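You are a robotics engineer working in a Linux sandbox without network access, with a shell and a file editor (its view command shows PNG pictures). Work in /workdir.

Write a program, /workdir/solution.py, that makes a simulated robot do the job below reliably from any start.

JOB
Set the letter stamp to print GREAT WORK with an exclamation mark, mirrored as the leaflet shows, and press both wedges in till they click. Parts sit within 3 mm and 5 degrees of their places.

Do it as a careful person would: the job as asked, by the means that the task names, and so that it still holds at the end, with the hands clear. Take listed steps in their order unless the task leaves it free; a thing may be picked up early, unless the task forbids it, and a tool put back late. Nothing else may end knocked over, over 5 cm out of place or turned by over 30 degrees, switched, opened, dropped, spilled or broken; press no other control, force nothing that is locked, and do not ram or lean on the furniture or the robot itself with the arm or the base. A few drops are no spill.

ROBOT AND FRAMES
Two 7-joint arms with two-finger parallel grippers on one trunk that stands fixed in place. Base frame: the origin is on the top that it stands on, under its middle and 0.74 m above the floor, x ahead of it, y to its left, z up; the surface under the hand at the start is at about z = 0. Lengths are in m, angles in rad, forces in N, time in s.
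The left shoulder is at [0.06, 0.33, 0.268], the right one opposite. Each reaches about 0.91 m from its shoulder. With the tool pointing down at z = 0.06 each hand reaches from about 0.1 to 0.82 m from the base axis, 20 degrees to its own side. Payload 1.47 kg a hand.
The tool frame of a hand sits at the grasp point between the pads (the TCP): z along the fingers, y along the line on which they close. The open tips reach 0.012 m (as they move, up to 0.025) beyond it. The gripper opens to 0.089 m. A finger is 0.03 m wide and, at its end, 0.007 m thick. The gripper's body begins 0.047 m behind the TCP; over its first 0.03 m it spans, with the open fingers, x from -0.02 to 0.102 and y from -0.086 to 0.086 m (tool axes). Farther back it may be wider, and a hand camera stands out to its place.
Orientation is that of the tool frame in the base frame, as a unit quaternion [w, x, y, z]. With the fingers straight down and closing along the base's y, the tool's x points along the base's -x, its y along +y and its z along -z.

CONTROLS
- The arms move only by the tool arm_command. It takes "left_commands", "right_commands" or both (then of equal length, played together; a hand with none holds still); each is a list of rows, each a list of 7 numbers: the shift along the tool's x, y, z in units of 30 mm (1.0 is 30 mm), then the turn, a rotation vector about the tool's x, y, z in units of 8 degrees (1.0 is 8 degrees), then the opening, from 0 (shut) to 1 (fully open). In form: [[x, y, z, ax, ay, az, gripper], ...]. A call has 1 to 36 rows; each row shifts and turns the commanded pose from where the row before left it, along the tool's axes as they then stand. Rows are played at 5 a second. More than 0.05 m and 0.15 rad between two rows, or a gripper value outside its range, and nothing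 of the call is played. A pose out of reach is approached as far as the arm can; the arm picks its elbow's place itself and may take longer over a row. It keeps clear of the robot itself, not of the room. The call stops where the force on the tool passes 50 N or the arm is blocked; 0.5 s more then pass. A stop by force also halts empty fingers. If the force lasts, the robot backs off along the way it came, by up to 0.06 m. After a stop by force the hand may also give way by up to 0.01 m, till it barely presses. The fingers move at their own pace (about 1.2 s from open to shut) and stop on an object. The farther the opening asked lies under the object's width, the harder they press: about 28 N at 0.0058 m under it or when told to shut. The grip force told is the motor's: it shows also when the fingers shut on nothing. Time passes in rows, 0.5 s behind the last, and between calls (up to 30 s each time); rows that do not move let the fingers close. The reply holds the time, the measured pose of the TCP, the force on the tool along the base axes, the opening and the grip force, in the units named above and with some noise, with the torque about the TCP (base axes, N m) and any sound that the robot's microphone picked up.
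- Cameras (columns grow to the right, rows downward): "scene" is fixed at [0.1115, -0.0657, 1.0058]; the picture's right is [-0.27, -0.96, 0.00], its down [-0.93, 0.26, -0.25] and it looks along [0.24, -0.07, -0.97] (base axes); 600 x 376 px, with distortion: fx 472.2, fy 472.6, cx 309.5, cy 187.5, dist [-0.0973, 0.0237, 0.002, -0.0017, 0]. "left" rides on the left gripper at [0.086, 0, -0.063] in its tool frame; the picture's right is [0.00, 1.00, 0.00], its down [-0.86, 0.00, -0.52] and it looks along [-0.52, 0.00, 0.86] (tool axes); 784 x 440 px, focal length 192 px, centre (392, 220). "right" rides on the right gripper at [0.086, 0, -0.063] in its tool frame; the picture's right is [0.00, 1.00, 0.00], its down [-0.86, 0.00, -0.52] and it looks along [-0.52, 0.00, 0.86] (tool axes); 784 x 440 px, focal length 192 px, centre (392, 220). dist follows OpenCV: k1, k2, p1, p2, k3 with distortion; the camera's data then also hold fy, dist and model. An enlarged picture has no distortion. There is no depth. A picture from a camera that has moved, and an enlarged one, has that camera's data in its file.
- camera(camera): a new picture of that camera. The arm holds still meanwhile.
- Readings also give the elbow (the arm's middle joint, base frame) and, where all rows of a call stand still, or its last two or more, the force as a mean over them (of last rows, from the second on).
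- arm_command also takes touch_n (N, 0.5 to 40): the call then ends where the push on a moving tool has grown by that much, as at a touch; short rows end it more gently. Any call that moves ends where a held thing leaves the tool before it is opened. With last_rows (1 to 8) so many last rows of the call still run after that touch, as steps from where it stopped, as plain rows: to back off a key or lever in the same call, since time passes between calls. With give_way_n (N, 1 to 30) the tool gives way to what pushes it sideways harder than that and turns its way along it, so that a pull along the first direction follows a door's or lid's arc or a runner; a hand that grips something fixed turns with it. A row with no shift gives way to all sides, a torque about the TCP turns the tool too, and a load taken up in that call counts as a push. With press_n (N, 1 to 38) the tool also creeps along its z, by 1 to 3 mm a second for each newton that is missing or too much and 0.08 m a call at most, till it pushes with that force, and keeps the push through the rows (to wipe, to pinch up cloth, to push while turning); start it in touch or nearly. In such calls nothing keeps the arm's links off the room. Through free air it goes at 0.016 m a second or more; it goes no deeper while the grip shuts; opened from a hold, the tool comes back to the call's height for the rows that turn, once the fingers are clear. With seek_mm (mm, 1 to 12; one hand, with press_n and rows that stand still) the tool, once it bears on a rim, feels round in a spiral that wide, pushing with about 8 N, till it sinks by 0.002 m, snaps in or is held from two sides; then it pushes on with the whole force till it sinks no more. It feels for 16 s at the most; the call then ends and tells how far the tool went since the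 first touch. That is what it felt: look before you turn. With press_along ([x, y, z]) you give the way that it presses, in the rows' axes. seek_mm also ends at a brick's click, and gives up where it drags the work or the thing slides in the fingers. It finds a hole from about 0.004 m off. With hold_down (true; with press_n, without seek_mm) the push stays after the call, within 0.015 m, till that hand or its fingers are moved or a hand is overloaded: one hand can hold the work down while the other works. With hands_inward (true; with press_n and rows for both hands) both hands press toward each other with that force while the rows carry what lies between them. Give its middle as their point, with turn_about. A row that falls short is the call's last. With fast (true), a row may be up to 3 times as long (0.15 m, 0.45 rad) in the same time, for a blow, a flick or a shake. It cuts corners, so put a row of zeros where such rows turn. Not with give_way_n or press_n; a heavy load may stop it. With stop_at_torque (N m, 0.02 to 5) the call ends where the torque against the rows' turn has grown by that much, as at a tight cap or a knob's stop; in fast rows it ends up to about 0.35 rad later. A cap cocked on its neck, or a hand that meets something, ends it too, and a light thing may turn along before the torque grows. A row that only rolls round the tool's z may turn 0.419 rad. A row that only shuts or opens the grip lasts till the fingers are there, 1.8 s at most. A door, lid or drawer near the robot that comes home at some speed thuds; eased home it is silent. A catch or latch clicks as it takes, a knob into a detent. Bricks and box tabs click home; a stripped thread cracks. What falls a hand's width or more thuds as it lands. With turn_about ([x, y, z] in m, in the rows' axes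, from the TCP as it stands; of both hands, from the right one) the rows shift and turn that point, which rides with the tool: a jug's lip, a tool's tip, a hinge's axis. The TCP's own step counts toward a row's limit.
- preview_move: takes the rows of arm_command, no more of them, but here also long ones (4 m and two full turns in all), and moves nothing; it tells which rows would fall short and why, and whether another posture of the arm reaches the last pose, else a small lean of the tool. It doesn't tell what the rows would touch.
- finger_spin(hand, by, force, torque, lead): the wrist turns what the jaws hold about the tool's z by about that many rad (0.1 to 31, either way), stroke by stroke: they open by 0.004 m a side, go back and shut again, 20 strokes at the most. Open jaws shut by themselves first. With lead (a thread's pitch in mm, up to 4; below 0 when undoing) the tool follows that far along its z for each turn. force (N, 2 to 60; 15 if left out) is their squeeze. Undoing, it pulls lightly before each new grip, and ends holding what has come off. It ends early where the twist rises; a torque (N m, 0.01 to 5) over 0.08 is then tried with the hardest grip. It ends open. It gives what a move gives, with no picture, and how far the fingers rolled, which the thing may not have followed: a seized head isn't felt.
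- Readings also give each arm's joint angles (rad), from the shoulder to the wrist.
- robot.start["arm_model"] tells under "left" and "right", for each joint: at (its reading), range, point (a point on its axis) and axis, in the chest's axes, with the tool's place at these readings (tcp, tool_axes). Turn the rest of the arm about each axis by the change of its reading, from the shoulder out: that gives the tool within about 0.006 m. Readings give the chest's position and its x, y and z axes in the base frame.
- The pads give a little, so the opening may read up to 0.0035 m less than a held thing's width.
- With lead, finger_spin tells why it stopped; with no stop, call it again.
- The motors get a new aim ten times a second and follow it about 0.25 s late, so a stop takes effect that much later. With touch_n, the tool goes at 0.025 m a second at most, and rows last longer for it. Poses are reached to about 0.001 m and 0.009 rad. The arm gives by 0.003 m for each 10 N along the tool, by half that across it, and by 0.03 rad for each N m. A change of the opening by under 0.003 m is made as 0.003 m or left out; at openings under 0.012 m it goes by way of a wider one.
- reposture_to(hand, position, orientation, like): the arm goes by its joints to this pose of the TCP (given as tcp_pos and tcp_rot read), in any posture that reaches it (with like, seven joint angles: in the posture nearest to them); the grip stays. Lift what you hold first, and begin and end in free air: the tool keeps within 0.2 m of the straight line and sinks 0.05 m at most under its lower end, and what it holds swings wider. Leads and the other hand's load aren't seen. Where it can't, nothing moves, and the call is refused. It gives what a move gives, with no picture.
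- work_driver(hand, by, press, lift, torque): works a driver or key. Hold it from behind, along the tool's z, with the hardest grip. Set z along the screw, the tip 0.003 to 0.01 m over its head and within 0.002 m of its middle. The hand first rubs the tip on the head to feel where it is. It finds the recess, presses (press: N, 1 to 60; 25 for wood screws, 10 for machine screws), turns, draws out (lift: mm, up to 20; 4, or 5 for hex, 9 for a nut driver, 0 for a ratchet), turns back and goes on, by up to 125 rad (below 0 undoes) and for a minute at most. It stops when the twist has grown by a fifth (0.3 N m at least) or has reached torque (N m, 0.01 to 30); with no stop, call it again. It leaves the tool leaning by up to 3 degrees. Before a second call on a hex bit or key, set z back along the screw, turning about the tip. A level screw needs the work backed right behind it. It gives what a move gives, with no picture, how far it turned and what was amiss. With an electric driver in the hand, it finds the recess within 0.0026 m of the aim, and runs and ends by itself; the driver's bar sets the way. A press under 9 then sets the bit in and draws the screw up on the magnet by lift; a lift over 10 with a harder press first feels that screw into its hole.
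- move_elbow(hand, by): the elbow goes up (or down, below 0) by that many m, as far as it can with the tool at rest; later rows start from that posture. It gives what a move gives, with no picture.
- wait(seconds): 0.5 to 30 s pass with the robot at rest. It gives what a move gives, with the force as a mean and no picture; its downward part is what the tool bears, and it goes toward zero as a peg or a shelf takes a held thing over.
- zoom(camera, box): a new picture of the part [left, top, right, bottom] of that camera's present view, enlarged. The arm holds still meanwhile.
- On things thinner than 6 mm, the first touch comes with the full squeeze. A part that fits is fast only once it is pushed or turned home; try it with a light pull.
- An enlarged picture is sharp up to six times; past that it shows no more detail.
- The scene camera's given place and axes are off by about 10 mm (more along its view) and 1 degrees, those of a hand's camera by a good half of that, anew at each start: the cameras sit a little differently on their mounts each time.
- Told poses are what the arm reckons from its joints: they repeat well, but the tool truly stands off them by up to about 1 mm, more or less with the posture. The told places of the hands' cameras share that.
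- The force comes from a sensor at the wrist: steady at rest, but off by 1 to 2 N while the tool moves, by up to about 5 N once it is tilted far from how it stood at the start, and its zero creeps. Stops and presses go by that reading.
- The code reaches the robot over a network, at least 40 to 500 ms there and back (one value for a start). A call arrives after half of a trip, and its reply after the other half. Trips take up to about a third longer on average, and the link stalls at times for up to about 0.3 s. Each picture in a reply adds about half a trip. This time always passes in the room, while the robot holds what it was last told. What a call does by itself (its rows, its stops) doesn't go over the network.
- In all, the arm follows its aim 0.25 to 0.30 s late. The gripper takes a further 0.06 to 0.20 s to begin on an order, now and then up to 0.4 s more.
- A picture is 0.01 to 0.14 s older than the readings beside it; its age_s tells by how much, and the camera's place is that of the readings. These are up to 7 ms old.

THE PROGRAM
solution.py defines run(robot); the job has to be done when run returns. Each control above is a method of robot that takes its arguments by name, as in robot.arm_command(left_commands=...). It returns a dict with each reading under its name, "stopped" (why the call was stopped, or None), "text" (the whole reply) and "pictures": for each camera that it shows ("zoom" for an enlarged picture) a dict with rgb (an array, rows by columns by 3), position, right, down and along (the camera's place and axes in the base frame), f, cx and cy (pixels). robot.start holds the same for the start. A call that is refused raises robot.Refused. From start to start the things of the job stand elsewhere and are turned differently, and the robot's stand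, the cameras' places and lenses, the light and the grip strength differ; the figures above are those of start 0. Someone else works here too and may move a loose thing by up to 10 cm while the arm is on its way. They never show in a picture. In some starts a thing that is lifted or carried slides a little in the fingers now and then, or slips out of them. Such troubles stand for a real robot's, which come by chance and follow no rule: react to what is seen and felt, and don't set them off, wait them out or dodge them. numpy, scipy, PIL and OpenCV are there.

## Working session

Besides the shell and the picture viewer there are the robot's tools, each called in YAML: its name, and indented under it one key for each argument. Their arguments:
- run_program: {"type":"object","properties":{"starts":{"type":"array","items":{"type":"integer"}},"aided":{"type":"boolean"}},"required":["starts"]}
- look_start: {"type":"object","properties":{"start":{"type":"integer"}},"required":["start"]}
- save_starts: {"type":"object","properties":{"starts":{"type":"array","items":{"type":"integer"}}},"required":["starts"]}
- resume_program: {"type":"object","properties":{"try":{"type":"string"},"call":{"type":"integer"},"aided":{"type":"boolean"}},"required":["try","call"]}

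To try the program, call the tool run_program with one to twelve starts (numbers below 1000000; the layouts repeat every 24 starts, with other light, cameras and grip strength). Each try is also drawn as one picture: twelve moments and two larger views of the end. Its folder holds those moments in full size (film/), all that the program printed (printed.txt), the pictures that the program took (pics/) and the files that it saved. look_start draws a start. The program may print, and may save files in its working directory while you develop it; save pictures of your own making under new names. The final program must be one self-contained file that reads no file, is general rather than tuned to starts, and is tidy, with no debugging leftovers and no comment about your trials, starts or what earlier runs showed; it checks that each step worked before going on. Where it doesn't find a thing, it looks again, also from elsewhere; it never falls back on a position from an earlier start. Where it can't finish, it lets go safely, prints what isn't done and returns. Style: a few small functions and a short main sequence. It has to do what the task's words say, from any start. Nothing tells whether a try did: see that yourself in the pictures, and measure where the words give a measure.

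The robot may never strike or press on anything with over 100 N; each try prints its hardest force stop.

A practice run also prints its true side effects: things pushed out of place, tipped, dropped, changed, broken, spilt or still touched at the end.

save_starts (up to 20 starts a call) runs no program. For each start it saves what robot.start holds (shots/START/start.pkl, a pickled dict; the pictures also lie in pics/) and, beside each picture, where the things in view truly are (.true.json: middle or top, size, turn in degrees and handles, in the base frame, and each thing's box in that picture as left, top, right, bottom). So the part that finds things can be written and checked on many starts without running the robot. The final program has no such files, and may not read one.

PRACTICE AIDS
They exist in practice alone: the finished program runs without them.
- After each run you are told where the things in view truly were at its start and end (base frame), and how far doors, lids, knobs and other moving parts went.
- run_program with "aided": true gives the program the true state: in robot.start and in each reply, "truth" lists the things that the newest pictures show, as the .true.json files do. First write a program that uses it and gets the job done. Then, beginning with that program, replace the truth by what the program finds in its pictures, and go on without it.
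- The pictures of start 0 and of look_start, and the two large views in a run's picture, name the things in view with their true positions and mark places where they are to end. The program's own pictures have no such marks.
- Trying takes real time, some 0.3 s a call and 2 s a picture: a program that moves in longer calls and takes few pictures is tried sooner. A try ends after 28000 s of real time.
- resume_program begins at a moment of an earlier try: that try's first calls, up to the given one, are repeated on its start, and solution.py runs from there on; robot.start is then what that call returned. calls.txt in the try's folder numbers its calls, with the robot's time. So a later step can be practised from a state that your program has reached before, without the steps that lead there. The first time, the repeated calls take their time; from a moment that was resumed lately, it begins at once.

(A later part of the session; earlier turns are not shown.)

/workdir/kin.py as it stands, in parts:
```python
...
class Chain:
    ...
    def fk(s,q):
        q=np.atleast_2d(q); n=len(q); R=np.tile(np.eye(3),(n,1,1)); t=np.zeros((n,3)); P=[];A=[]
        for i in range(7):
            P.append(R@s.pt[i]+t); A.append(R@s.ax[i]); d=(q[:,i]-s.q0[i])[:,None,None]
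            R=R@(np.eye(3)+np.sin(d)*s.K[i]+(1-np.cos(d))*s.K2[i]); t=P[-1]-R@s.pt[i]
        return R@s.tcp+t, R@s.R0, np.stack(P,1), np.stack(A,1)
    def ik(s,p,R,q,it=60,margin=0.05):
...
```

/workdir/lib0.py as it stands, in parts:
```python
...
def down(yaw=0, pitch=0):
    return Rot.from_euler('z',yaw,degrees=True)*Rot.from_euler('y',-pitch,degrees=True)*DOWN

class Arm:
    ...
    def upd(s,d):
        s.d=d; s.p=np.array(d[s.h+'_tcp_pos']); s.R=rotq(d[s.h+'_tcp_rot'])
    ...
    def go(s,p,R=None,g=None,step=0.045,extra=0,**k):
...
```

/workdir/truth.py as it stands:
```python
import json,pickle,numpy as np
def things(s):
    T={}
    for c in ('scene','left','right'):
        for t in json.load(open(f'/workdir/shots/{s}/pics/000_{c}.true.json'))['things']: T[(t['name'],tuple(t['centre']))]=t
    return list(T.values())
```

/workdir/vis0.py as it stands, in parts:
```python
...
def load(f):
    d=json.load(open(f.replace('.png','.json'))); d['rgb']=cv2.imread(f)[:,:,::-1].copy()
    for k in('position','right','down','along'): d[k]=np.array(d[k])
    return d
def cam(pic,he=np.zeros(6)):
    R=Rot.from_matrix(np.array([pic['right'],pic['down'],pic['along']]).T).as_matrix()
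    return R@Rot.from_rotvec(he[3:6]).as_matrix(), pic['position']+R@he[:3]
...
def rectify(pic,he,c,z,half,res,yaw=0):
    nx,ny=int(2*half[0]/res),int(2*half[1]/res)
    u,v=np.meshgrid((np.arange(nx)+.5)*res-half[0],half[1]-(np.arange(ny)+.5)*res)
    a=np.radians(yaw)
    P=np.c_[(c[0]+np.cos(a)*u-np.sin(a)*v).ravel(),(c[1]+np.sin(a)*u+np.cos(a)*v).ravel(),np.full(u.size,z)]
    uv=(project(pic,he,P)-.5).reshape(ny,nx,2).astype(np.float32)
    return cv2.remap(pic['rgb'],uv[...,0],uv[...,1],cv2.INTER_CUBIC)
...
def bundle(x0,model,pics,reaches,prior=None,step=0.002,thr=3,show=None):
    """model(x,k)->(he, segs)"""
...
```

View /workdir/v/a.png

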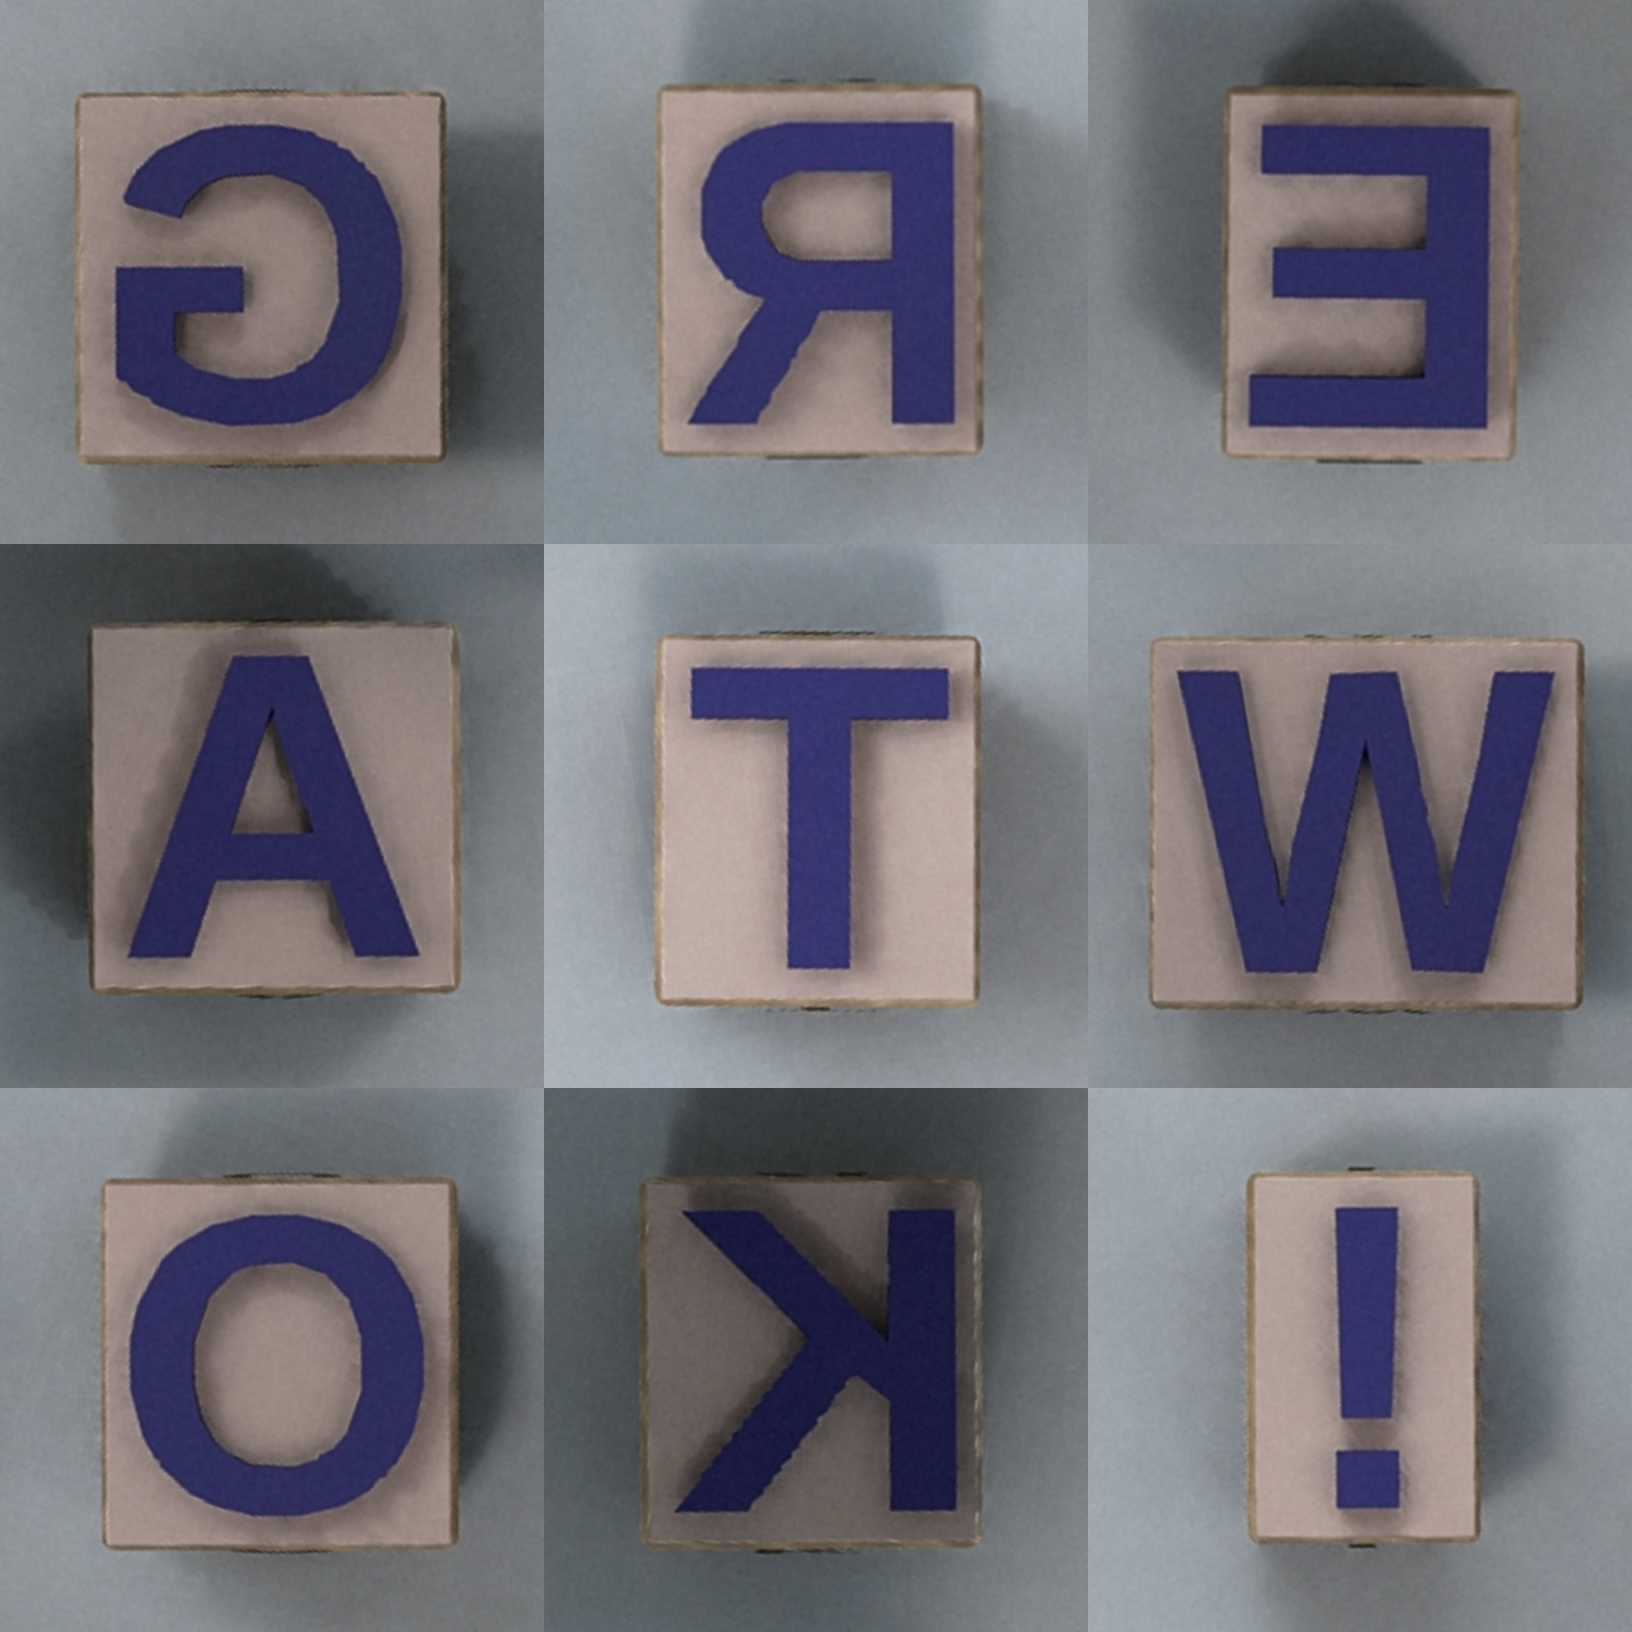

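```bash
cd /workdir; cat > t3.py <<'E'
from vis0 import *
from truth import things
import pickle
np.set_printoptions(precision=2,suppress=True,linewidth=200)
fs=sorted(glob.glob('runs/006_start0/pics/*zoom.png'))
he0=np.array([-5.573,0.632,-5.091,-5.025,2.872,0.947,0])/1000
T={}
for t in things(0): T.setdefault(t['name'],t)
names=['letter %s block'%c for c in 'greatwok']+['exclamation mark block']
def boxsegs(w,d,h,eye):
    S=[]
    hs=np.array([w/2,d/2,h/2]); c=np.array([0,0,h/2])
    for ax in range(3):
        o=[i for i in range(3) if i!=ax]
        for s0 in(1,-1):
            for s1 in(1,-1):
                f0=s0*(eye[o[0]]-c[o[0]])>hs[o[0]]; f1=s1*(eye[o[1]]-c[o[1]])>hs[o[1]]
                a=c.copy(); a[o[0]]+=s0*hs[o[0]]; a[o[1]]+=s1*hs[o[1]]; b=a.copy(); a[ax]-=hs[ax]; b[ax]+=hs[ax]
                S.append((a,b,f0,f1))
    return S
out={}
for i,n in enumerate(names):
    t=T[n]; pics=[load(fs[9+2*i]),load(fs[10+2*i])]
    def model(x,k,xs):
        he=he0.copy(); 
        if k==1: he[:2]+=x[6:8]
        R=Rot.from_euler('z',x[2]).as_matrix(); tt=np.array([x[0],x[1],0])
        Rs=Rot.from_euler('z',xs[2]).as_matrix(); eye=(cam(pics[k],he0)[1]-[xs[0],xs[1],0])@Rs
        vis=[(f0!=f1) for a,b,f0,f1 in boxsegs(*xs[3:6],eye)]
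        return he,[(R@a+tt,R@b+tt) for (a,b,_,_),v in zip(boxsegs(*x[3:6],eye),vis) if v]
    x0=np.r_[t['centre'][:2],np.radians(t['yaw']),t['size'][0]-0.0004,0.0236,0.026,0,0]
    x=bundle(x0,model,pics,[1.5,0.8,0.6,0.4],step=0.001,show='v/b%d_'%i,prior=lambda x:np.r_[x[6:]*200])
    print(n,x*[1000,1000,57.3,1000,1000,1000,1000,1000])
    im=rectify(pics[0],he0,x[:2],0.028,(0.017,0.017),0.000025,np.degrees(x[2])).astype(np.float32)
    im=cv2.GaussianBlur(im,(0,0),2); R_=im[...,0]; inside=(im[...,2]/(im[...,0]+1))>1.5
    lo=np.median(R_[inside]); ring=cv2.dilate(inside.astype(np.uint8),np.ones((25,25)))>cv2.dilate(inside.astype(np.uint8),np.ones((13,13)))
    hi=np.median(R_[ring]); m=((R_<(lo+hi)/2)&(cv2.dilate(inside.astype(np.uint8),np.ones((11,11)))>0)).astype(np.uint8)
    cs=[c for c in cv2.findContours(m,cv2.RETR_LIST,cv2.CHAIN_APPROX_NONE)[0] if cv2.contourArea(c)>2000]
    polys=[(cv2.approxPolyDP(c,6,True)[:,0]+.5-680)*[1,-1]*0.025 for c in cs]
    A=np.vstack(polys); print('  bbox',A.min(0),A.max(0),[len(p) for p in polys])
    out['GREATWOK!'[i]]=(x,polys)
pickle.dump(out,open('glyph0.pkl','wb'))
E
python3 t3.py | grep -v median
```

```text
letter g block [ 474.87 -197.58  -29.89   23.57   22.75   26.17    0.32    0.8 ]
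  bbox [-8.51 -9.39] [9.34 9.36] [42]
letter r block [ 127.55  -94.18 -122.85   20.32   23.22   25.45    0.27    0.99]
  bbox [-8.29 -9.16] [8.14 9.61] [10, 19]
letter e block [ 277.17 -249.62 -177.48   18.5    23.08   24.78    0.5     0.78]
  bbox [-7.59 -9.24] [7.16 9.59] [17]
letter a block [ 410.21 -203.    104.28   23.35   23.3    25.05   -0.13    0.62]
  bbox [-9.16 -9.51] [8.86 9.19] [6, 11]
letter t block [ 244.71   53.18 -126.23   20.25   23.35   25.1    -0.22    0.36]
  bbox [-7.74 -9.16] [8.14 9.51] [9]
letter w block [ 191.86 -191.14  -43.22   27.36   23.25   25.46    0.03    0.99]
  bbox [-11.34  -9.56] [12.04  9.16] [20]
letter o block [228.41 -68.27 -93.94  21.78  23.31  26.23   0.28   0.76]
  bbox [-9.11 -9.16] [9.19 9.61] [17, 24]
letter k block [ 401.97 -420.88  172.28   21.33   23.61   24.13   -0.18    0.78]
  bbox [-8.74 -9.31] [8.76 9.56] [28]
exclamation mark block [230.25 -14.12 -62.81  14.42  22.9   24.76   0.32   0.14]
  bbox [-1.66 -9.39] [2.19 9.29] [4, 5]
```

```bash
cd /workdir; cat > t4.py <<'E'
from vis0 import *
import pickle
np.set_printoptions(precision=2,suppress=True,linewidth=200)
fs=sorted(glob.glob('runs/006_start0/pics/*zoom.png'))
he0=np.array([-5.573,0.632,-5.091,-5.025,2.872,0.947,0])/1000
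G=pickle.load(open('glyph0.pkl','rb')); out={}; ims=[]
for i,(ch,(x,_)) in enumerate(G.items()):
    p=load(fs[9+2*i])
    im0=rectify(p,he0,x[:2],0.028,(0.017,0.017),0.000025,np.degrees(x[2]))
    im=cv2.GaussianBlur(im0.astype(np.float32),(0,0),2); R_=im[...,0]; inside=(im[...,2]/(im[...,0]+1))>1.5
    ins=inside.astype(np.uint8)
    lo=np.median(R_[inside]); ring=(cv2.dilate(ins,np.ones((21,21)))>cv2.dilate(ins,np.ones((11,11)))).astype(np.float32)
    hi=cv2.GaussianBlur(R_*ring,(0,0),12)/(cv2.GaussianBlur(ring,(0,0),12)+1e-9)
    m=(((R_<(lo+hi)/2)&(cv2.dilate(ins,np.ones((11,11)))>0))|(cv2.erode(ins,np.ones((7,7)))>0)).astype(np.uint8)
    cs=[c for c in cv2.findContours(m,cv2.RETR_LIST,cv2.CHAIN_APPROX_NONE)[0] if cv2.contourArea(c)>2000]
    polys=[]
    for c in cs:
        ap=cv2.approxPolyDP(c,9 if ch in 'GOR' else 16,True)[:,0]; c=c[:,0].astype(float)
        idx=[int(np.argmin(np.linalg.norm(c-a,axis=1))) for a in ap]; L=[]
        for a,b in zip(idx,idx[1:]+idx[:1]):
            seg=c[np.arange(a,b+(len(c) if b<a else 0))%len(c)]; k=len(seg)//8; seg=seg[k:len(seg)-k]
            mu=seg.mean(0); n=np.linalg.svd(seg-mu)[2][1]; L.append((n,n@mu))
        V=[]
        for j in range(len(L)):
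            A=np.array([L[j-1][0],L[j][0]])
            v=np.linalg.solve(A,[L[j-1][1],L[j][1]]) if abs(np.linalg.det(A))>0.1 else ap[j]
            V.append(v if np.linalg.norm(v-ap[j])<60 else ap[j])
        polys.append(np.array(V,float))
    vis=im0[:,:,::-1].copy()
    for q in polys:
        cv2.polylines(vis,[q.round().astype(np.int32)],True,(0,255,0),2)
        for v in q: cv2.circle(vis,tuple(v.round().astype(int)),7,(0,0,255),-1)
    ims.append(vis)
    polys=[(q+.5-680)*[1,-1]*0.025 for q in polys]; A=np.vstack(polys); c=(A.min(0)+A.max(0))/2
    out[ch]=[q-c for q in polys]
    print(ch,A.max(0)-A.min(0),c); 
    for q in out[ch]: print('   ',' '.join('%.2f,%.2f'%tuple(v) for v in q))
pickle.dump(out,open('glyph1.pkl','wb'))
cv2.imwrite('v/a.png',cv2.resize(np.vstack([np.hstack(ims[i:i+3]) for i in(0,3,6)]),None,fx=.25,fy=.25,interpolation=cv2.INTER_AREA))
E
python3 t4.py
```

```text
G [17.84 18.83] [0.37 0.01]
    -3.30,9.22 -6.40,7.76 -7.82,6.26 -8.56,4.52 -5.02,3.59 -3.52,5.43 -2.00,6.15 0.77,6.30 2.74,5.58 4.07,4.36 4.90,2.44 5.05,-1.69 4.09,-4.30 3.19,-5.37 1.02,-6.51 -1.58,-6.46 -3.91,-5.85 -5.14,-4.97 -5.19,-2.58 -4.39,-2.30 -0.96,-2.32 -0.96,0.49 -8.91,0.49 -8.92,-6.38 -5.88,-8.43 -2.08,-9.41 2.25,-9.25 4.15,-8.67 6.19,-7.35 7.47,-6.06 8.37,-3.91 8.92,-1.34 8.87,2.32 7.63,5.80 5.56,7.81 3.16,8.96 0.84,9.41
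R [16.77 18.78] [-0.16  0.2 ]
    -3.61,4.31 -2.86,5.69 -1.29,6.40 4.54,6.37 4.55,0.80 -1.13,0.77 -2.57,1.34 -3.55,2.85
    -6.18,7.74 -7.33,5.36 -7.35,2.03 -5.94,-0.33 -3.54,-1.73 -8.38,-9.39 -4.05,-9.37 0.16,-2.31 3.33,-2.29 4.53,-2.34 4.54,-9.38 8.38,-9.37 8.36,9.39 -2.11,9.39 -4.20,8.90
E [14.85 18.82] [-0.21  0.13]
    -6.77,9.41 -6.81,6.39 3.57,6.38 3.55,1.75 -6.00,1.76 -6.04,-1.34 3.56,-1.35 3.53,-5.23 3.12,-6.19 -7.42,-6.19 -7.41,-9.38 7.39,-9.41 7.42,9.38
A [18.29 18.77] [-0.15 -0.18]
    -0.00,6.07 2.32,-1.24 1.77,-1.71 -2.64,-1.71
    -2.43,9.38 -9.15,-9.38 -5.20,-9.37 -3.58,-4.56 3.48,-4.57 5.16,-9.36 9.15,-9.38 2.25,9.38
T [16.06 18.74] [0.2  0.19]
    -8.01,9.37 -8.03,6.21 -1.95,6.20 -1.93,-9.37 1.91,-9.37 1.91,6.16 8.03,6.23 7.99,9.37
W [23.58 18.81] [ 0.34 -0.18]
    11.79,9.41 8.21,9.39 5.07,-5.07 1.98,9.39 -2.05,9.22 -5.25,-4.82 -8.07,9.36 -11.79,9.37 -7.39,-9.40 -3.01,-9.41 0.07,4.99 2.95,-9.22 7.38,-9.41
O [18.31 18.78] [-0.01  0.24]
    0.90,6.44 3.06,5.69 4.51,4.08 5.29,1.78 5.32,-1.54 4.37,-4.24 3.46,-5.29 1.36,-6.37 -1.55,-6.20 -3.46,-5.24 -4.61,-3.45 -5.16,-1.20 -5.17,1.41 -4.16,4.31 -2.70,5.80 -1.64,6.26
    1.37,9.39 -1.57,9.34 -4.15,8.70 -6.16,7.54 -7.09,6.67 -8.66,3.86 -9.15,1.62 -9.13,-1.51 -8.33,-4.58 -7.18,-6.41 -5.12,-8.30 -1.73,-9.39 1.46,-9.37 4.11,-8.76 5.58,-7.94 7.45,-6.15 8.51,-4.16 9.15,-1.43 9.15,1.47 8.53,4.30 7.28,6.46 6.23,7.52 4.02,8.77
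K [17.65 18.81] [-0.14  0.08]
    -8.31,9.36 -0.30,1.39 -8.83,-9.40 -4.20,-9.41 2.49,-0.78 4.68,-2.53 4.75,-9.39 8.83,-9.38 8.80,9.41 4.71,9.39 4.55,1.18 -3.52,9.40
! [ 3.9  18.75] [ 0.26 -0.04]
    -1.92,-5.79 -1.94,-9.38 1.95,-9.37 1.93,-5.80
    -1.95,9.38 -1.62,-3.76 1.47,-3.74 1.94,9.38
```

View /workdir/v/a.png

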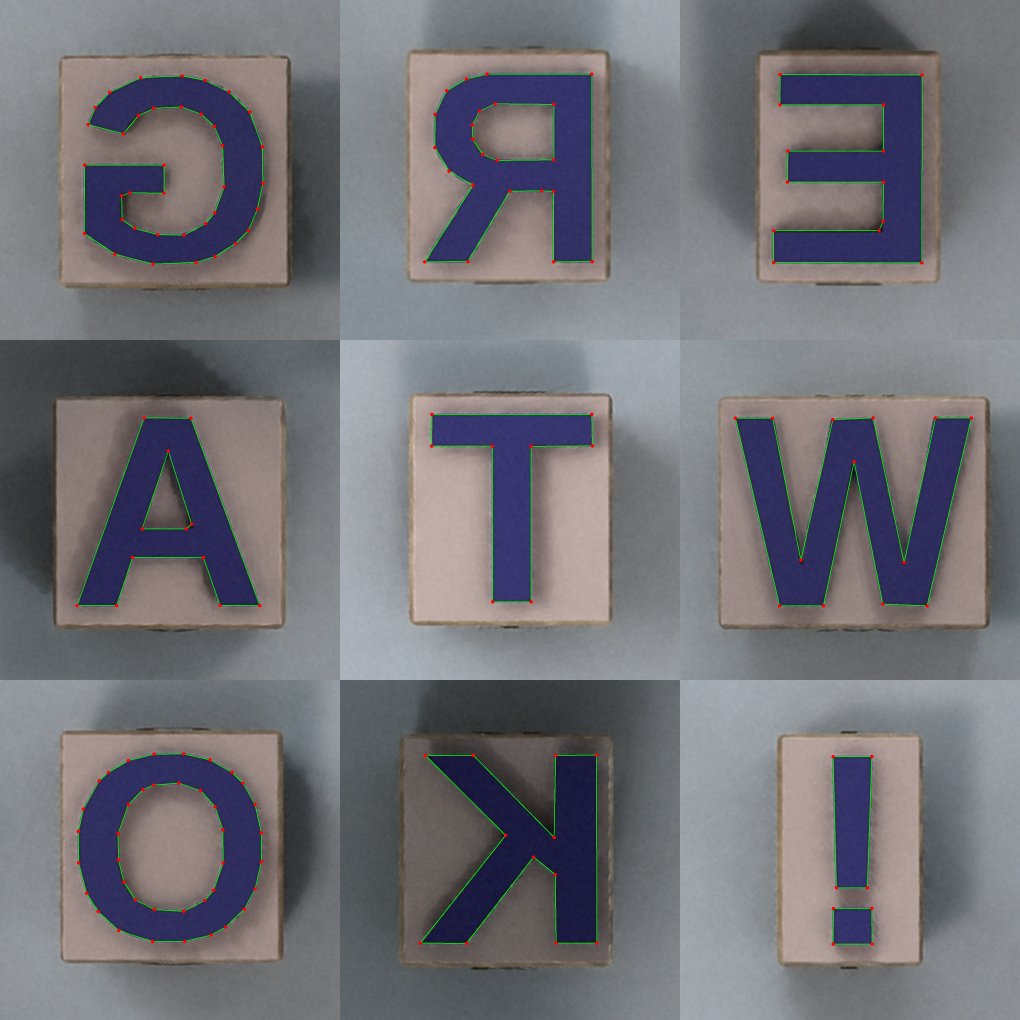

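```bash
cd /workdir; cat lib0.py kin.py > solution.py; cat >> solution.py <<'E'

np.set_printoptions(precision=2,suppress=True,linewidth=200)
def rep(A,C,p,R,seed):
    q,ok=C.ik(np.array(p),R.as_matrix(),np.array(seed,float))
    x=R.as_quat()
    d=A.r.reposture_to(hand=A.h,position=list(p),orientation=[x[3],x[0],x[1],x[2]],like=q[0].tolist()); A.upd(d)
    A.cp=np.array(p,float); A.cR=R
    print('rep err',(A.p-A.cp)*1000,np.degrees((A.R*A.cR.inv()).as_rotvec()))
def mv(A,p,R=None,tag='',step=0.045,extra=0,**k):
    if R is None: R=A.cR
    A.p,A.R=A.cp,A.cR
    rows=A.rows(p,R,A.g,step)+[[0]*6+[A.g]]*extra
    t0=A.d['t']
    d=A.r.arm_command(**{A.h+'_commands':rows},**k); A.upd(d); A.cp=np.array(p,float); A.cR=R
    print('%-10s'%tag,'aim',A.cp*1000,'err',(A.p-A.cp)*1000,np.degrees((A.R*A.cR.inv()).as_rotvec()),d[A.h+'_joint angles'],'dt %.1f'%(d['t']-t0),d['stopped'] or '')
def run(robot):
    L=Arm(robot,'left'); R=Arm(robot,'right'); C=Chain(robot.start,'right')
    L.go([0.35,0.3,0.33],down(-20,0)); R.g=0.27
    rep(R,C,[0.40,-0.2,0.2],down(90),[0,0,0,2.4,0,0.8,1.5])
    rng=np.random.default_rng(1)
    p0=np.array([0.355,-0.13,0.085])
    mv(R,p0,tag='far'); mv(R,p0,tag='zero'); mv(R,p0,tag='zero3',extra=3)
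    for i in range(8):
        p=p0+rng.normal(size=3)*[0.002,0.002,0.0]
        mv(R,p,tag='small')
    for i in range(8):
        mv(R,R.cp-[0,0,0.002],tag='down2')
    mv(R,p0,tag='up')
    for i in range(3):
        p=p0+rng.normal(size=3)*[0.002,0.002,0.0]
        mv(R,p,tag='small')
        mv(R,p-[0,0,0.008],tag='down8',step=0.002)
        mv(R,p-[0,0,0.016],tag='down8t',step=0.001,touch_n=3)
        mv(R,p-[0,0,0.024],tag='down8',step=0.008,extra=2)
        mv(R,p,tag='up')
    for i in range(10):
        mv(R,R.cp+[0.0002,0,0],tag='x.2')
    for i in range(6):
        mv(R,R.cp,R=Rot.from_euler('z',0.2,degrees=True)*R.cR,tag='yaw.2')
E
```

```text
(no output)
```

run_program:
  starts: [0]

```text
start 0: the program ran to its end; ended at 62 s after 53 calls; force stops 0; side effects: none; picture: runs/007_start0/film.png
truly, at the start (base frame, m): line bar middle [0.452, 0.019, 0.007], turned 84.0 degrees; letter g block middle [0.476, -0.198, 0.014], turned -30.0 degrees; letter r block middle [0.128, -0.094, 0.014], turned -123.0 degrees; letter e block middle [0.278, -0.25, 0.014], turned -177.0 degrees; letter a block middle [0.411, -0.203, 0.014], turned 104.0 degrees; letter t block middle [0.245, 0.053, 0.014], turned -126.0 degrees; letter w block middle [0.192, -0.191, 0.014], turned -43.0 degrees; letter o block middle [0.229, -0.068, 0.014], turned -94.0 degrees; letter r block middle [0.212, -0.31, 0.014], turned 27.0 degrees; letter k block middle [0.402, -0.421, 0.014], turned 172.0 degrees; exclamation mark block middle [0.23, -0.014, 0.014], turned -63.0 degrees; locking wedge middle [0.35, 0.204, 0.007], turned 139.0 degrees; locking wedge middle [0.396, -0.34, 0.007], turned -130.0 degrees; letter stamp leaflet middle [0.614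, -0.145, 0.133], turned -88.0 degrees; letter frame middle [0.335, -0.11, 0.012], turned -90.0 degrees; wooden grip middle [0.445, 0.305, 0.048], turned -90.0 degrees
truly, at the end (base frame, m): line bar middle [0.452, 0.019, 0.007], turned 84.0 degrees; letter g block middle [0.476, -0.198, 0.014], turned -30.0 degrees; letter r block middle [0.128, -0.094, 0.014], turned -123.0 degrees; letter e block middle [0.278, -0.25, 0.014], turned -177.0 degrees; letter a block middle [0.411, -0.203, 0.014], turned 104.0 degrees; letter t block middle [0.245, 0.053, 0.014], turned -126.0 degrees; letter w block middle [0.192, -0.191, 0.014], turned -43.0 degrees; letter o block middle [0.229, -0.068, 0.014], turned -94.0 degrees; letter r block middle [0.212, -0.31, 0.014], turned 27.0 degrees; letter k block middle [0.402, -0.421, 0.014], turned 172.0 degrees; exclamation mark block middle [0.23, -0.014, 0.014], turned -63.0 degrees; locking wedge middle [0.35, 0.204, 0.007], turned 139.0 degrees; locking wedge middle [0.396, -0.34, 0.007], turned -130.0 degrees; letter frame middle [0.335, -0.11, 0.012], turned -90.0 degrees; letter stamp leaflet middle [0.614, -0.145, 0.133], turned -88.0 degrees; wooden grip middle [0.445, 0.305, 0.048], turned -90.0 degrees
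2   61.  ] err [-0.54 -0.28 -1.1 ] [ 0.16 -0.   -0.16] [0.223, -0.04, 0.363, 2.648, 0.035, 0.531, 2.131] dt 1.4 
up         aim [ 359.24 -132.22   85.  ] err [-0.14 -0.18 -0.4 ] [ 0.16 -0.   -0.16] [0.23, -0.119, 0.36, 2.632, 0.077, 0.62, 2.1] dt 0.9 
x.2        aim [ 359.44 -132.22   85.  ] err [-0.34 -0.08 -0.6 ] [ 0.16 -0.   -0.16] [0.23, -0.117, 0.36, 2.63, 0.075, 0.62, 2.1] dt 1.0 
x.2        aim [ 359.64 -132.22   85.  ] err [-0.54 -0.18 -0.6 ] [ 0.16 -0.   -0.16] [0.23, -0.117, 0.36, 2.632, 0.075, 0.62, 2.1] dt 0.9 
x.2        aim [ 359.84 -132.22   85.  ] err [-0.74 -0.18 -0.6 ] [ 0.16 -0.   -0.16] [0.23, -0.117, 0.36, 2.632, 0.075, 0.62, 2.1] dt 0.9 
x.2        aim [ 360.04 -132.22   85.  ] err [ 0.16 -0.48 -0.5 ] [ 0.16 -0.   -0.16] [0.229, -0.113, 0.358, 2.628, 0.073, 0.62, 2.1] dt 0.9 
x.2        aim [ 360.24 -132.22   85.  ] err [-0.14 -0.38 -0.5 ] [ 0.16 -0.   -0.16] [0.229, -0.113, 0.358, 2.628, 0.073, 0.62, 2.1] dt 1.0 
x.2        aim [ 360.44 -132.22   85.  ] err [-0.34 -0.38 -0.5 ] [ 0.16 -0.   -0.16] [0.229, -0.113, 0.358, 2.628, 0.073, 0.62, 2.1] dt 0.9 
x.2        aim [ 360.64 -132.22   85.  ] err [-0.54 -0.38 -0.5 ] [ 0.16 -0.   -0.16] [0.229, -0.113, 0.358, 2.628, 0.073, 0.62, 2.1] dt 1.0 
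x.2        aim [ 360.84 -132.22   85.  ] err [-0.74 -0.38 -0.5 ] [ 0.16 -0.   -0.16] [0.229, -0.113, 0.358, 2.628, 0.073, 0.62, 2.1] dt 0.9 
x.2        aim [ 361.04 -132.22   85.  ] err [ 0.26  0.22 -0.6 ] [ 0.16 -0.   -0.16] [0.229, -0.11, 0.358, 2.623, 0.072, 0.62, 2.101] dt 0.9 
x.2        aim [ 361.24 -132.22   85.  ] err [-0.04  0.12 -0.7 ] [ 0.16 -0.   -0.16] [0.229, -0.11, 0.358, 2.625, 0.072, 0.62, 2.101] dt 1.0 
yaw.2      aim [ 361.24 -132.22   85.  ] err [-0.04  0.22 -0.7 ] [0.16 0.   0.12] [0.229, -0.11, 0.358, 2.625, 0.072, 0.62, 2.093] dt 0.9 
yaw.2      aim [ 361.24 -132.22   85.  ] err [-0.04  0.22 -0.7 ] [ 0.16  0.   -0.08] [0.229, -0.11, 0.358, 2.625, 0.072, 0.62, 2.093] dt 0.9 
yaw.2      aim [ 361.24 -132.22   85.  ] err [-0.04  0.12 -0.7 ] [ 0.16  0.   -0.28] [0.229, -0.11, 0.358, 2.625, 0.072, 0.62, 2.093] dt 1.0 
yaw.2      aim [ 361.24 -132.22   85.  ] err [-0.04  0.12 -0.7 ] [0.16 0.   0.01] [0.229, -0.11, 0.358, 2.625, 0.072, 0.62, 2.084] dt 0.9 
yaw.2      aim [ 361.24 -132.22   85.  ] err [-0.04  0.12 -0.7 ] [ 0.16  0.   -0.19] [0.229, -0.11, 0.358, 2.625, 0.072, 0.62, 2.084] dt 0.9 
yaw.2      aim [ 361.24 -132.22   85.  ] err [-0.04  0.22 -0.7 ] [0.16 0.   0.1 ] [0.23, -0.108, 0.356, 2.625, 0.072, 0.62, 2.075] dt 1.0
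```

```bash
cd /workdir; cat runs/007_start0/printed.txt | cut -c1-170
```

```text
left go [0.35 0.3  0.33] -> [0.35 0.3  0.33] err 0.25 None [-0.2, -0.2, -0.2] 0.0888 [0.75, -0.733, -0.438, 2.3, -0.286, 1.529, -3.058] t 2.4
rep err [ 0.3  0.1 -0.5] [-0.16  0.    0.  ]
far        aim [ 355. -130.   85.] err [-0.6 -0.1 -0.6] [ 0.16 -0.   -0.16] [0.246, -0.126, 0.356, 2.639, 0.08, 0.62, 2.11] dt 1.6 
zero       aim [ 355. -130.   85.] err [-0.4 -0.5 -0.3] [ 0.16 -0.   -0.16] [0.246, -0.126, 0.356, 2.639, 0.08, 0.62, 2.108] dt 1.0 
zero3      aim [ 355. -130.   85.] err [-0.4 -0.5 -0.4] [ 0.16 -0.   -0.16] [0.246, -0.126, 0.356, 2.639, 0.08, 0.621, 2.108] dt 1.5 
small      aim [ 355.69 -128.36   85.  ] err [-0.59  0.06 -0.2 ] [ 0.16 -0.   -0.16] [0.248, -0.12, 0.36, 2.634, 0.079, 0.621, 2.114] dt 1.0 
small      aim [ 352.39 -128.19   85.  ] err [-0.39 -0.21 -0.2 ] [ 0.16 -0.   -0.16] [0.251, -0.131, 0.361, 2.644, 0.084, 0.62, 2.114] dt 0.9 
small      aim [ 353.93 -128.84   85.  ] err [-0.13 -0.46 -0.6 ] [ 0.16  0.16 -0.16] [0.248, -0.126, 0.358, 2.639, 0.08, 0.62, 2.112] dt 0.9 
small      aim [ 355.59 -129.94   85.  ] err [ 0.21  0.24 -0.4 ] [ 0.16 -0.   -0.16] [0.244, -0.12, 0.356, 2.635, 0.079, 0.62, 2.11] dt 1.0 
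small      aim [ 353.53 -130.33   85.  ] err [-0.33  0.43 -0.7 ] [ 0.16 -0.   -0.16] [0.248, -0.129, 0.358, 2.644, 0.084, 0.62, 2.108] dt 0.9 
small      aim [ 356.2  -129.92   85.  ] err [-0.6   0.02 -0.6 ] [ 0.16  0.16 -0.16] [0.244, -0.12, 0.356, 2.635, 0.079, 0.62, 2.108] dt 0.9 
small      aim [ 353.44 -130.51   85.  ] err [-0.54  0.31 -0.6 ] [ 0.16 -0.   -0.16] [0.248, -0.129, 0.358, 2.644, 0.084, 0.618, 2.108] dt 1.0 
small      aim [ 354.45 -127.41   85.  ] err [-0.65 -0.09 -1.  ] [ 0.16 -0.   -0.16] [0.248, -0.122, 0.361, 2.637, 0.079, 0.62, 2.117] dt 0.9 
down2      aim [ 354.45 -127.41   83.  ] err [-0.45 -0.19 -0.1 ] [ 0.16  0.16 -0.16] [0.248, -0.117, 0.361, 2.637, 0.077, 0.614, 2.119] dt 0.9 
down2      aim [ 354.45 -127.41   81.  ] err [-0.35  0.01  0.1 ] [ 0.16 -0.   -0.16] [0.248, -0.11, 0.363, 2.639, 0.073, 0.607, 2.121] dt 0.9 
down2      aim [ 354.45 -127.41   79.  ] err [-0.45 -0.19 -0.1 ] [ 0.16 -0.   -0.16] [0.246, -0.105, 0.363, 2.641, 0.072, 0.599, 2.122] dt 1.0 
down2      aim [ 354.45 -127.41   77.  ] err [-0.35  0.11 -0.1 ] [ 0.16 -0.   -0.16] [0.246, -0.098, 0.365, 2.641, 0.068, 0.592, 2.126] dt 1.0 
down2      aim [ 354.45 -127.41   75.  ] err [-0.75 -0.09 -0.3 ] [ 0.16  0.16 -0.16] [0.244, -0.093, 0.365, 2.642, 0.065, 0.585, 2.128] dt 0.9 
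down2      aim [ 354.45 -127.41   73.  ] err [-0.75 -0.09 -0.3 ] [ 0.16 -0.   -0.16] [0.244, -0.086, 0.365, 2.644, 0.061, 0.576, 2.131] dt 1.0 
down2      aim [ 354.45 -127.41   71.  ] err [-0.35  0.01 -0.3 ] [ 0.16 -0.   -0.16] [0.243, -0.079, 0.365, 2.646, 0.058, 0.569, 2.133] dt 0.9 
down2      aim [ 354.45 -127.41   69.  ] err [-0.55  0.01 -0.4 ] [ 0.16 -0.   -0.16] [0.243, -0.072, 0.367, 2.648, 0.054, 0.56, 2.136] dt 0.9 
up         aim [ 355. -130.   85.] err [ 0.   0.  -0.4] [ 0.16 -0.   -0.16] [0.244, -0.124, 0.358, 2.639, 0.08, 0.618, 2.108] dt 1.0 
small      aim [ 349.58 -133.78   85.  ] err [-0.28 -0.12 -0.6 ] [ 0.16 -0.   -0.16] [0.248, -0.147, 0.356, 2.662, 0.093, 0.618, 2.1] dt 0.9 
down8      aim [ 349.58 -133.78   77.  ] err [-0.08 -0.02 -0.7 ] [ 0.16 -0.   -0.16] [0.244, -0.12, 0.36, 2.667, 0.082, 0.588, 2.108] dt 1.5 
down8t     aim [ 349.58 -133.78   69.  ] err [ 0.22 -0.02 -0.6 ] [ 0.16 -0.   -0.16] [0.241, -0.094, 0.363, 2.672, 0.068, 0.559, 2.117] dt 2.6 
down8      aim [ 349.58 -133.78   61.  ] err [-0.28 -0.12  0.2 ] [ 0.16 -0.   -0.16] [0.237, -0.072, 0.365, 2.677, 0.056, 0.531, 2.128] dt 1.3 
up         aim [ 349.58 -133.78   85.  ] err [-0.98 -0.02 -0.1 ] [ 0.16 -0.   -0.16] [0.248, -0.152, 0.36, 2.663, 0.096, 0.62, 2.098] dt 0.9 
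small      aim [ 354.16 -129.57   85.  ] err [-0.16  0.17 -0.4 ] [ 0.24  0.08 -0.16] [0.243, -0.126, 0.363, 2.639, 0.082, 0.621, 2.112] dt 0.9 
down8      aim [ 354.16 -129.57   77.  ] err [-0.46 -0.13 -0.3 ] [ 0.16 -0.   -0.16] [0.239, -0.101, 0.365, 2.646, 0.07, 0.592, 2.119] dt 1.6 
down8t     aim [ 354.16 -129.57   69.  ] err [-0.46 -0.13 -0.4 ] [ 0.16 -0.   -0.16] [0.237, -0.077, 0.368, 2.651, 0.058, 0.56, 2.129] dt 2.5 
down8      aim [ 354.16 -129.57   61.  ] err [-0.26  0.17 -0.7 ] [ 0.16 -0.   -0.16] [0.234, -0.049, 0.368, 2.655, 0.04, 0.531, 2.142] dt 1.3 
up         aim [ 354.16 -129.57   85.  ] err [-0.56 -0.13 -0.5 ] [ 0.16 -0.   -0.16] [0.241, -0.127, 0.365, 2.641, 0.084, 0.62, 2.11] dt 0.9 
small      aim [ 359.24 -132.22   85.  ] err [ 0.16 -0.28 -0.2 ] [ 0.16 -0.   -0.16] [0.232, -0.117, 0.356, 2.63, 0.075, 0.621, 2.1] dt 1.0 
down8      aim [ 359.24 -132.22   77.  ] err [-0.24 -0.08 -0.3 ] [ 0.16 -0.   -0.16] [0.229, -0.093, 0.36, 2.635, 0.063, 0.592, 2.108] dt 1.5 
down8t     aim [ 359.24 -132.22   69.  ] err [ 0.06  0.02 -0.7 ] [ 0.24  0.08 -0.16] [0.227, -0.065, 0.361, 2.641, 0.049, 0.56, 2.119] dt 2.5 
down8      aim [ 359.24 -132.22   61.  ] err [-0.54 -0.28 -1.1 ] [ 0.16 -0.   -0.16] [0.223, -0.04, 0.363, 2.648, 0.035, 0.531, 2.131] dt 1.4 
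up         aim [ 359.24 -132.22   85.  ] err [-0.14 -0.18 -0.4 ] [ 0.16 -0.   -0.16] [0.23, -0.119, 0.36, 2.632, 0.077, 0.62, 2.1] dt 0.9 
x.2        aim [ 359.44 -132.22   85.  ] err [-0.34 -0.08 -0.6 ] [ 0.16 -0.   -0.16] [0.23, -0.117, 0.36, 2.63, 0.075, 0.62, 2.1] dt 1.0 
x.2        aim [ 359.64 -132.22   85.  ] err [-0.54 -0.18 -0.6 ] [ 0.16 -0.   -0.16] [0.23, -0.117, 0.36, 2.632, 0.075, 0.62, 2.1] dt 0.9 
x.2        aim [ 359.84 -132.22   85.  ] err [-0.74 -0.18 -0.6 ] [ 0.16 -0.   -0.16] [0.23, -0.117, 0.36, 2.632, 0.075, 0.62, 2.1] dt 0.9 
x.2        aim [ 360.04 -132.22   85.  ] err [ 0.16 -0.48 -0.5 ] [ 0.16 -0.   -0.16] [0.229, -0.113, 0.358, 2.628, 0.073, 0.62, 2.1] dt 0.9 
x.2        aim [ 360.24 -132.22   85.  ] err [-0.14 -0.38 -0.5 ] [ 0.16 -0.   -0.16] [0.229, -0.113, 0.358, 2.628, 0.073, 0.62, 2.1] dt 1.0 
x.2        aim [ 360.44 -132.22   85.  ] err [-0.34 -0.38 -0.5 ] [ 0.16 -0.   -0.16] [0.229, -0.113, 0.358, 2.628, 0.073, 0.62, 2.1] dt 0.9 
x.2        aim [ 360.64 -132.22   85.  ] err [-0.54 -0.38 -0.5 ] [ 0.16 -0.   -0.16] [0.229, -0.113, 0.358, 2.628, 0.073, 0.62, 2.1] dt 1.0 
x.2        aim [ 360.84 -132.22   85.  ] err [-0.74 -0.38 -0.5 ] [ 0.16 -0.   -0.16] [0.229, -0.113, 0.358, 2.628, 0.073, 0.62, 2.1] dt 0.9 
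x.2        aim [ 361.04 -132.22   85.  ] err [ 0.26  0.22 -0.6 ] [ 0.16 -0.   -0.16] [0.229, -0.11, 0.358, 2.623, 0.072, 0.62, 2.101] dt 0.9 
x.2        aim [ 361.24 -132.22   85.  ] err [-0.04  0.12 -0.7 ] [ 0.16 -0.   -0.16] [0.229, -0.11, 0.358, 2.625, 0.072, 0.62, 2.101] dt 1.0 
yaw.2      aim [ 361.24 -132.22   85.  ] err [-0.04  0.22 -0.7 ] [0.16 0.   0.12] [0.229, -0.11, 0.358, 2.625, 0.072, 0.62, 2.093] dt 0.9 
yaw.2      aim [ 361.24 -132.22   85.  ] err [-0.04  0.22 -0.7 ] [ 0.16  0.   -0.08] [0.229, -0.11, 0.358, 2.625, 0.072, 0.62, 2.093] dt 0.9 
yaw.2      aim [ 361.24 -132.22   85.  ] err [-0.04  0.12 -0.7 ] [ 0.16  0.   -0.28] [0.229, -0.11, 0.358, 2.625, 0.072, 0.62, 2.093] dt 1.0 
yaw.2      aim [ 361.24 -132.22   85.  ] err [-0.04  0.12 -0.7 ] [0.16 0.   0.01] [0.229, -0.11, 0.358, 2.625, 0.072, 0.62, 2.084] dt 0.9 
yaw.2      aim [ 361.24 -132.22   85.  ] err [-0.04  0.12 -0.7 ] [ 0.16  0.   -0.19] [0.229, -0.11, 0.358, 2.625, 0.072, 0.62, 2.084] dt 0.9 
yaw.2      aim [ 361.24 -132.22   85.  ] err [-0.04  0.22 -0.7 ] [0.16 0.   0.1 ] [0.23, -0.108, 0.356, 2.625, 0.072, 0.62, 2.075] dt 1.0 
```

```bash
cd /workdir; cat > t5.py <<'E'
from kin import *; from lib0 import *
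d=pickle.load(open('/workdir/shots/0/start.pkl','rb'))
np.set_printoptions(precision=3,suppress=True,linewidth=150)
C=Chain(d,'right')
def follow(q,p,R):
    x,M=C.fk(q)[:2]; x=x[0]; R0=Rot.from_matrix(M[0]); rv=(R0.inv()*R).as_rotvec(); p=np.array(p)
    for t in np.linspace(0,1,21)[1:]:
        q,ok=C.ik(x+(p-x)*t,(R0*Rot.from_rotvec(rv*t)).as_matrix(),q,it=5,margin=0)
    return q[0]
L=[([-0.016, -0.499, 0.059, 2.913, 0.047, 0.721, 1.573],[0.335,-0.11,0.1],90,[0.199, -0.188, 0.483, 2.632, 0.136, 0.686, 2.14]),
([0.195, -0.253, 0.49, 2.615, 0.169, 0.757, 2.122],[0.335,-0.11,0.12],180,[0.387, -0.232, 0.29, 2.616, 0.094, 0.747, 0.6]),
([0.387, -0.232, 0.29, 2.616, 0.094, 0.747, 0.6],[0.335,-0.11,0.12],270,[0.569, -0.223, 0.106, 2.618, 0.038, 0.745, -0.927]),
([0.569, -0.223, 0.106, 2.618, 0.038, 0.745, -0.927],[0.45,-0.4,0.12],270,[0.22, -0.084, -0.396, 2.466, -0.049, 0.757, -1.709]),
([0.187, -0.714, -0.216, 2.965, -0.19, 0.885, -1.426],[0.26,-0.33,0.1],200,[-0.038, -0.899, 0.054, 3.114, 0.052, 0.925, -0.386]),
([-0.038, -0.899, 0.054, 3.114, 0.052, 0.925, -0.386],[0.21,-0.31,0.1],200,[0.834, -1.752, -0.963, 3.164, -0.955, 1.73, 0.506]),
([0.785, -0.473, -0.476, 2.683, 2.871, -0.902, -2.964],[0.21,-0.31,0.07],200,[1.065, -0.379, -0.709, 2.861, 2.712, -0.62, -2.74]),
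([1.129, -0.609, -0.677, 2.817, 2.663, -0.88, -2.63],[0.335,-0.11,0.12],270,[2.744, -0.918, -1.583, 2.166, 2.136, -1.222, -3.053])]
for q,p,y,e in L: print(follow(np.array(q),p,down(y)),np.array(e))
E
python3 t5.py
cat lib0.py kin.py > solution.py; cat >> solution.py <<'E'

np.set_printoptions(precision=2,suppress=True,linewidth=200)
def rep(A,C,p,R,seed):
    q,ok=C.ik(np.array(p),R.as_matrix(),np.array(seed,float))
    x=R.as_quat()
    d=A.r.reposture_to(hand=A.h,position=list(p),orientation=[x[3],x[0],x[1],x[2]],like=q[0].tolist()); A.upd(d)
    print(d['text'][:0],d[A.h+'_joint angles'],q)
def run(robot):
    L=Arm(robot,'left'); R=Arm(robot,'right'); C=Chain(robot.start,'right'); CL=Chain(robot.start,'left')
    rep(L,CL,[0.06,0.63,0.35],down(-90),[-1.5,-0.5,0,2.2,0,1.4,0])
    rep(R,C,[0.25,-0.05,0.3],down(180),[1,0,0,2.4,0,0.8,1.0])
    robot.camera(camera='right'); robot.camera(camera='scene')
    R.go([0.22,-0.0,0.15],down(180,20)); robot.zoom(camera='right',box=[130,50,654,344])
    R.go([0.25,-0.1,0.15],down(180,0)); R.go([0.15,-0.13,0.15],down(140,0));R.go([0.05,-0.13,0.15],down(90,20)); robot.camera(camera='right')
    R.go([0.2,-0.1,0.15],down(180,0)); R.go([0.25,0,0.15],down(180,0),g=0.4,extra=5)
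    for yaw in(180,90):
      R.go(R.p,down(yaw))
      for z in (0.04,0.15,0.3):
        for y in(-0.06,0,0.06):
            rows=[list(R.R.inv().apply(v)/0.03)+[0,0,0,0.4] for v in([0,y,z-0.15],[-0.3,0,0])]
            print(yaw,z,y,robot.preview_move(right_commands=rows)['text'])
    R.go([0.3,-0.1,0.33],down(180))
    rep(R,C,[0.06,-0.63,0.35],down(90),[-1.5,-0.5,0,2.2,0,1.4,0])
    robot.camera(camera='right'); robot.camera(camera='scene')
    rep(L,CL,[0.35,0.1,0.33],down(-180),[0.6,-0.5,0,2.2,0,1.4,0])
    L.go([0.38,-0.1,0.3],down(-180,-31)); robot.camera(camera='left')
    L.go([0.3,-0.3,0.2],down(-180,0));
    for p in([0.2,-0.3,0.04],[0.15,-0.22,0.04],[0.05,-0.18,0.04],[0.24,-0.36,0.04]):
        print(p,robot.preview_move(left_commands=[list(L.R.inv().apply(np.array(p)-L.p)/0.03)+[0,0,0,0.4]])['text'])
E
```

```text
[ 0.217 -0.191  0.469  2.637  0.137  0.681  2.143] [ 0.199 -0.188  0.483  2.632  0.136  0.686  2.14 ]
[ 0.395 -0.231  0.283  2.616  0.094  0.75   0.603] [ 0.387 -0.232  0.29   2.616  0.094  0.747  0.6  ]
[ 0.574 -0.223  0.102  2.617  0.033  0.747 -0.921] [ 0.569 -0.223  0.106  2.618  0.038  0.745 -0.927]
[ 0.227 -0.083 -0.404  2.467 -0.048  0.752 -1.711] [ 0.22  -0.084 -0.396  2.466 -0.049  0.757 -1.709]
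[-0.043 -0.894  0.061  3.115  0.059  0.92  -0.39 ] [-0.038 -0.899  0.054  3.114  0.052  0.925 -0.386]
[ 0.062 -1.367  0.127  3.159  0.131  1.262 -0.301] [ 0.834 -1.752 -0.963  3.164 -0.955  1.73   0.506]
[ 0.806 -0.305 -0.528  2.84   2.864 -0.585 -2.959] [ 1.065 -0.379 -0.709  2.861  2.712 -0.62  -2.74 ]
[ 2.734 -0.861 -1.599  2.17   2.178 -1.175 -3.054] [ 2.744 -0.918 -1.583  2.166  2.136 -1.222 -3.053]
```

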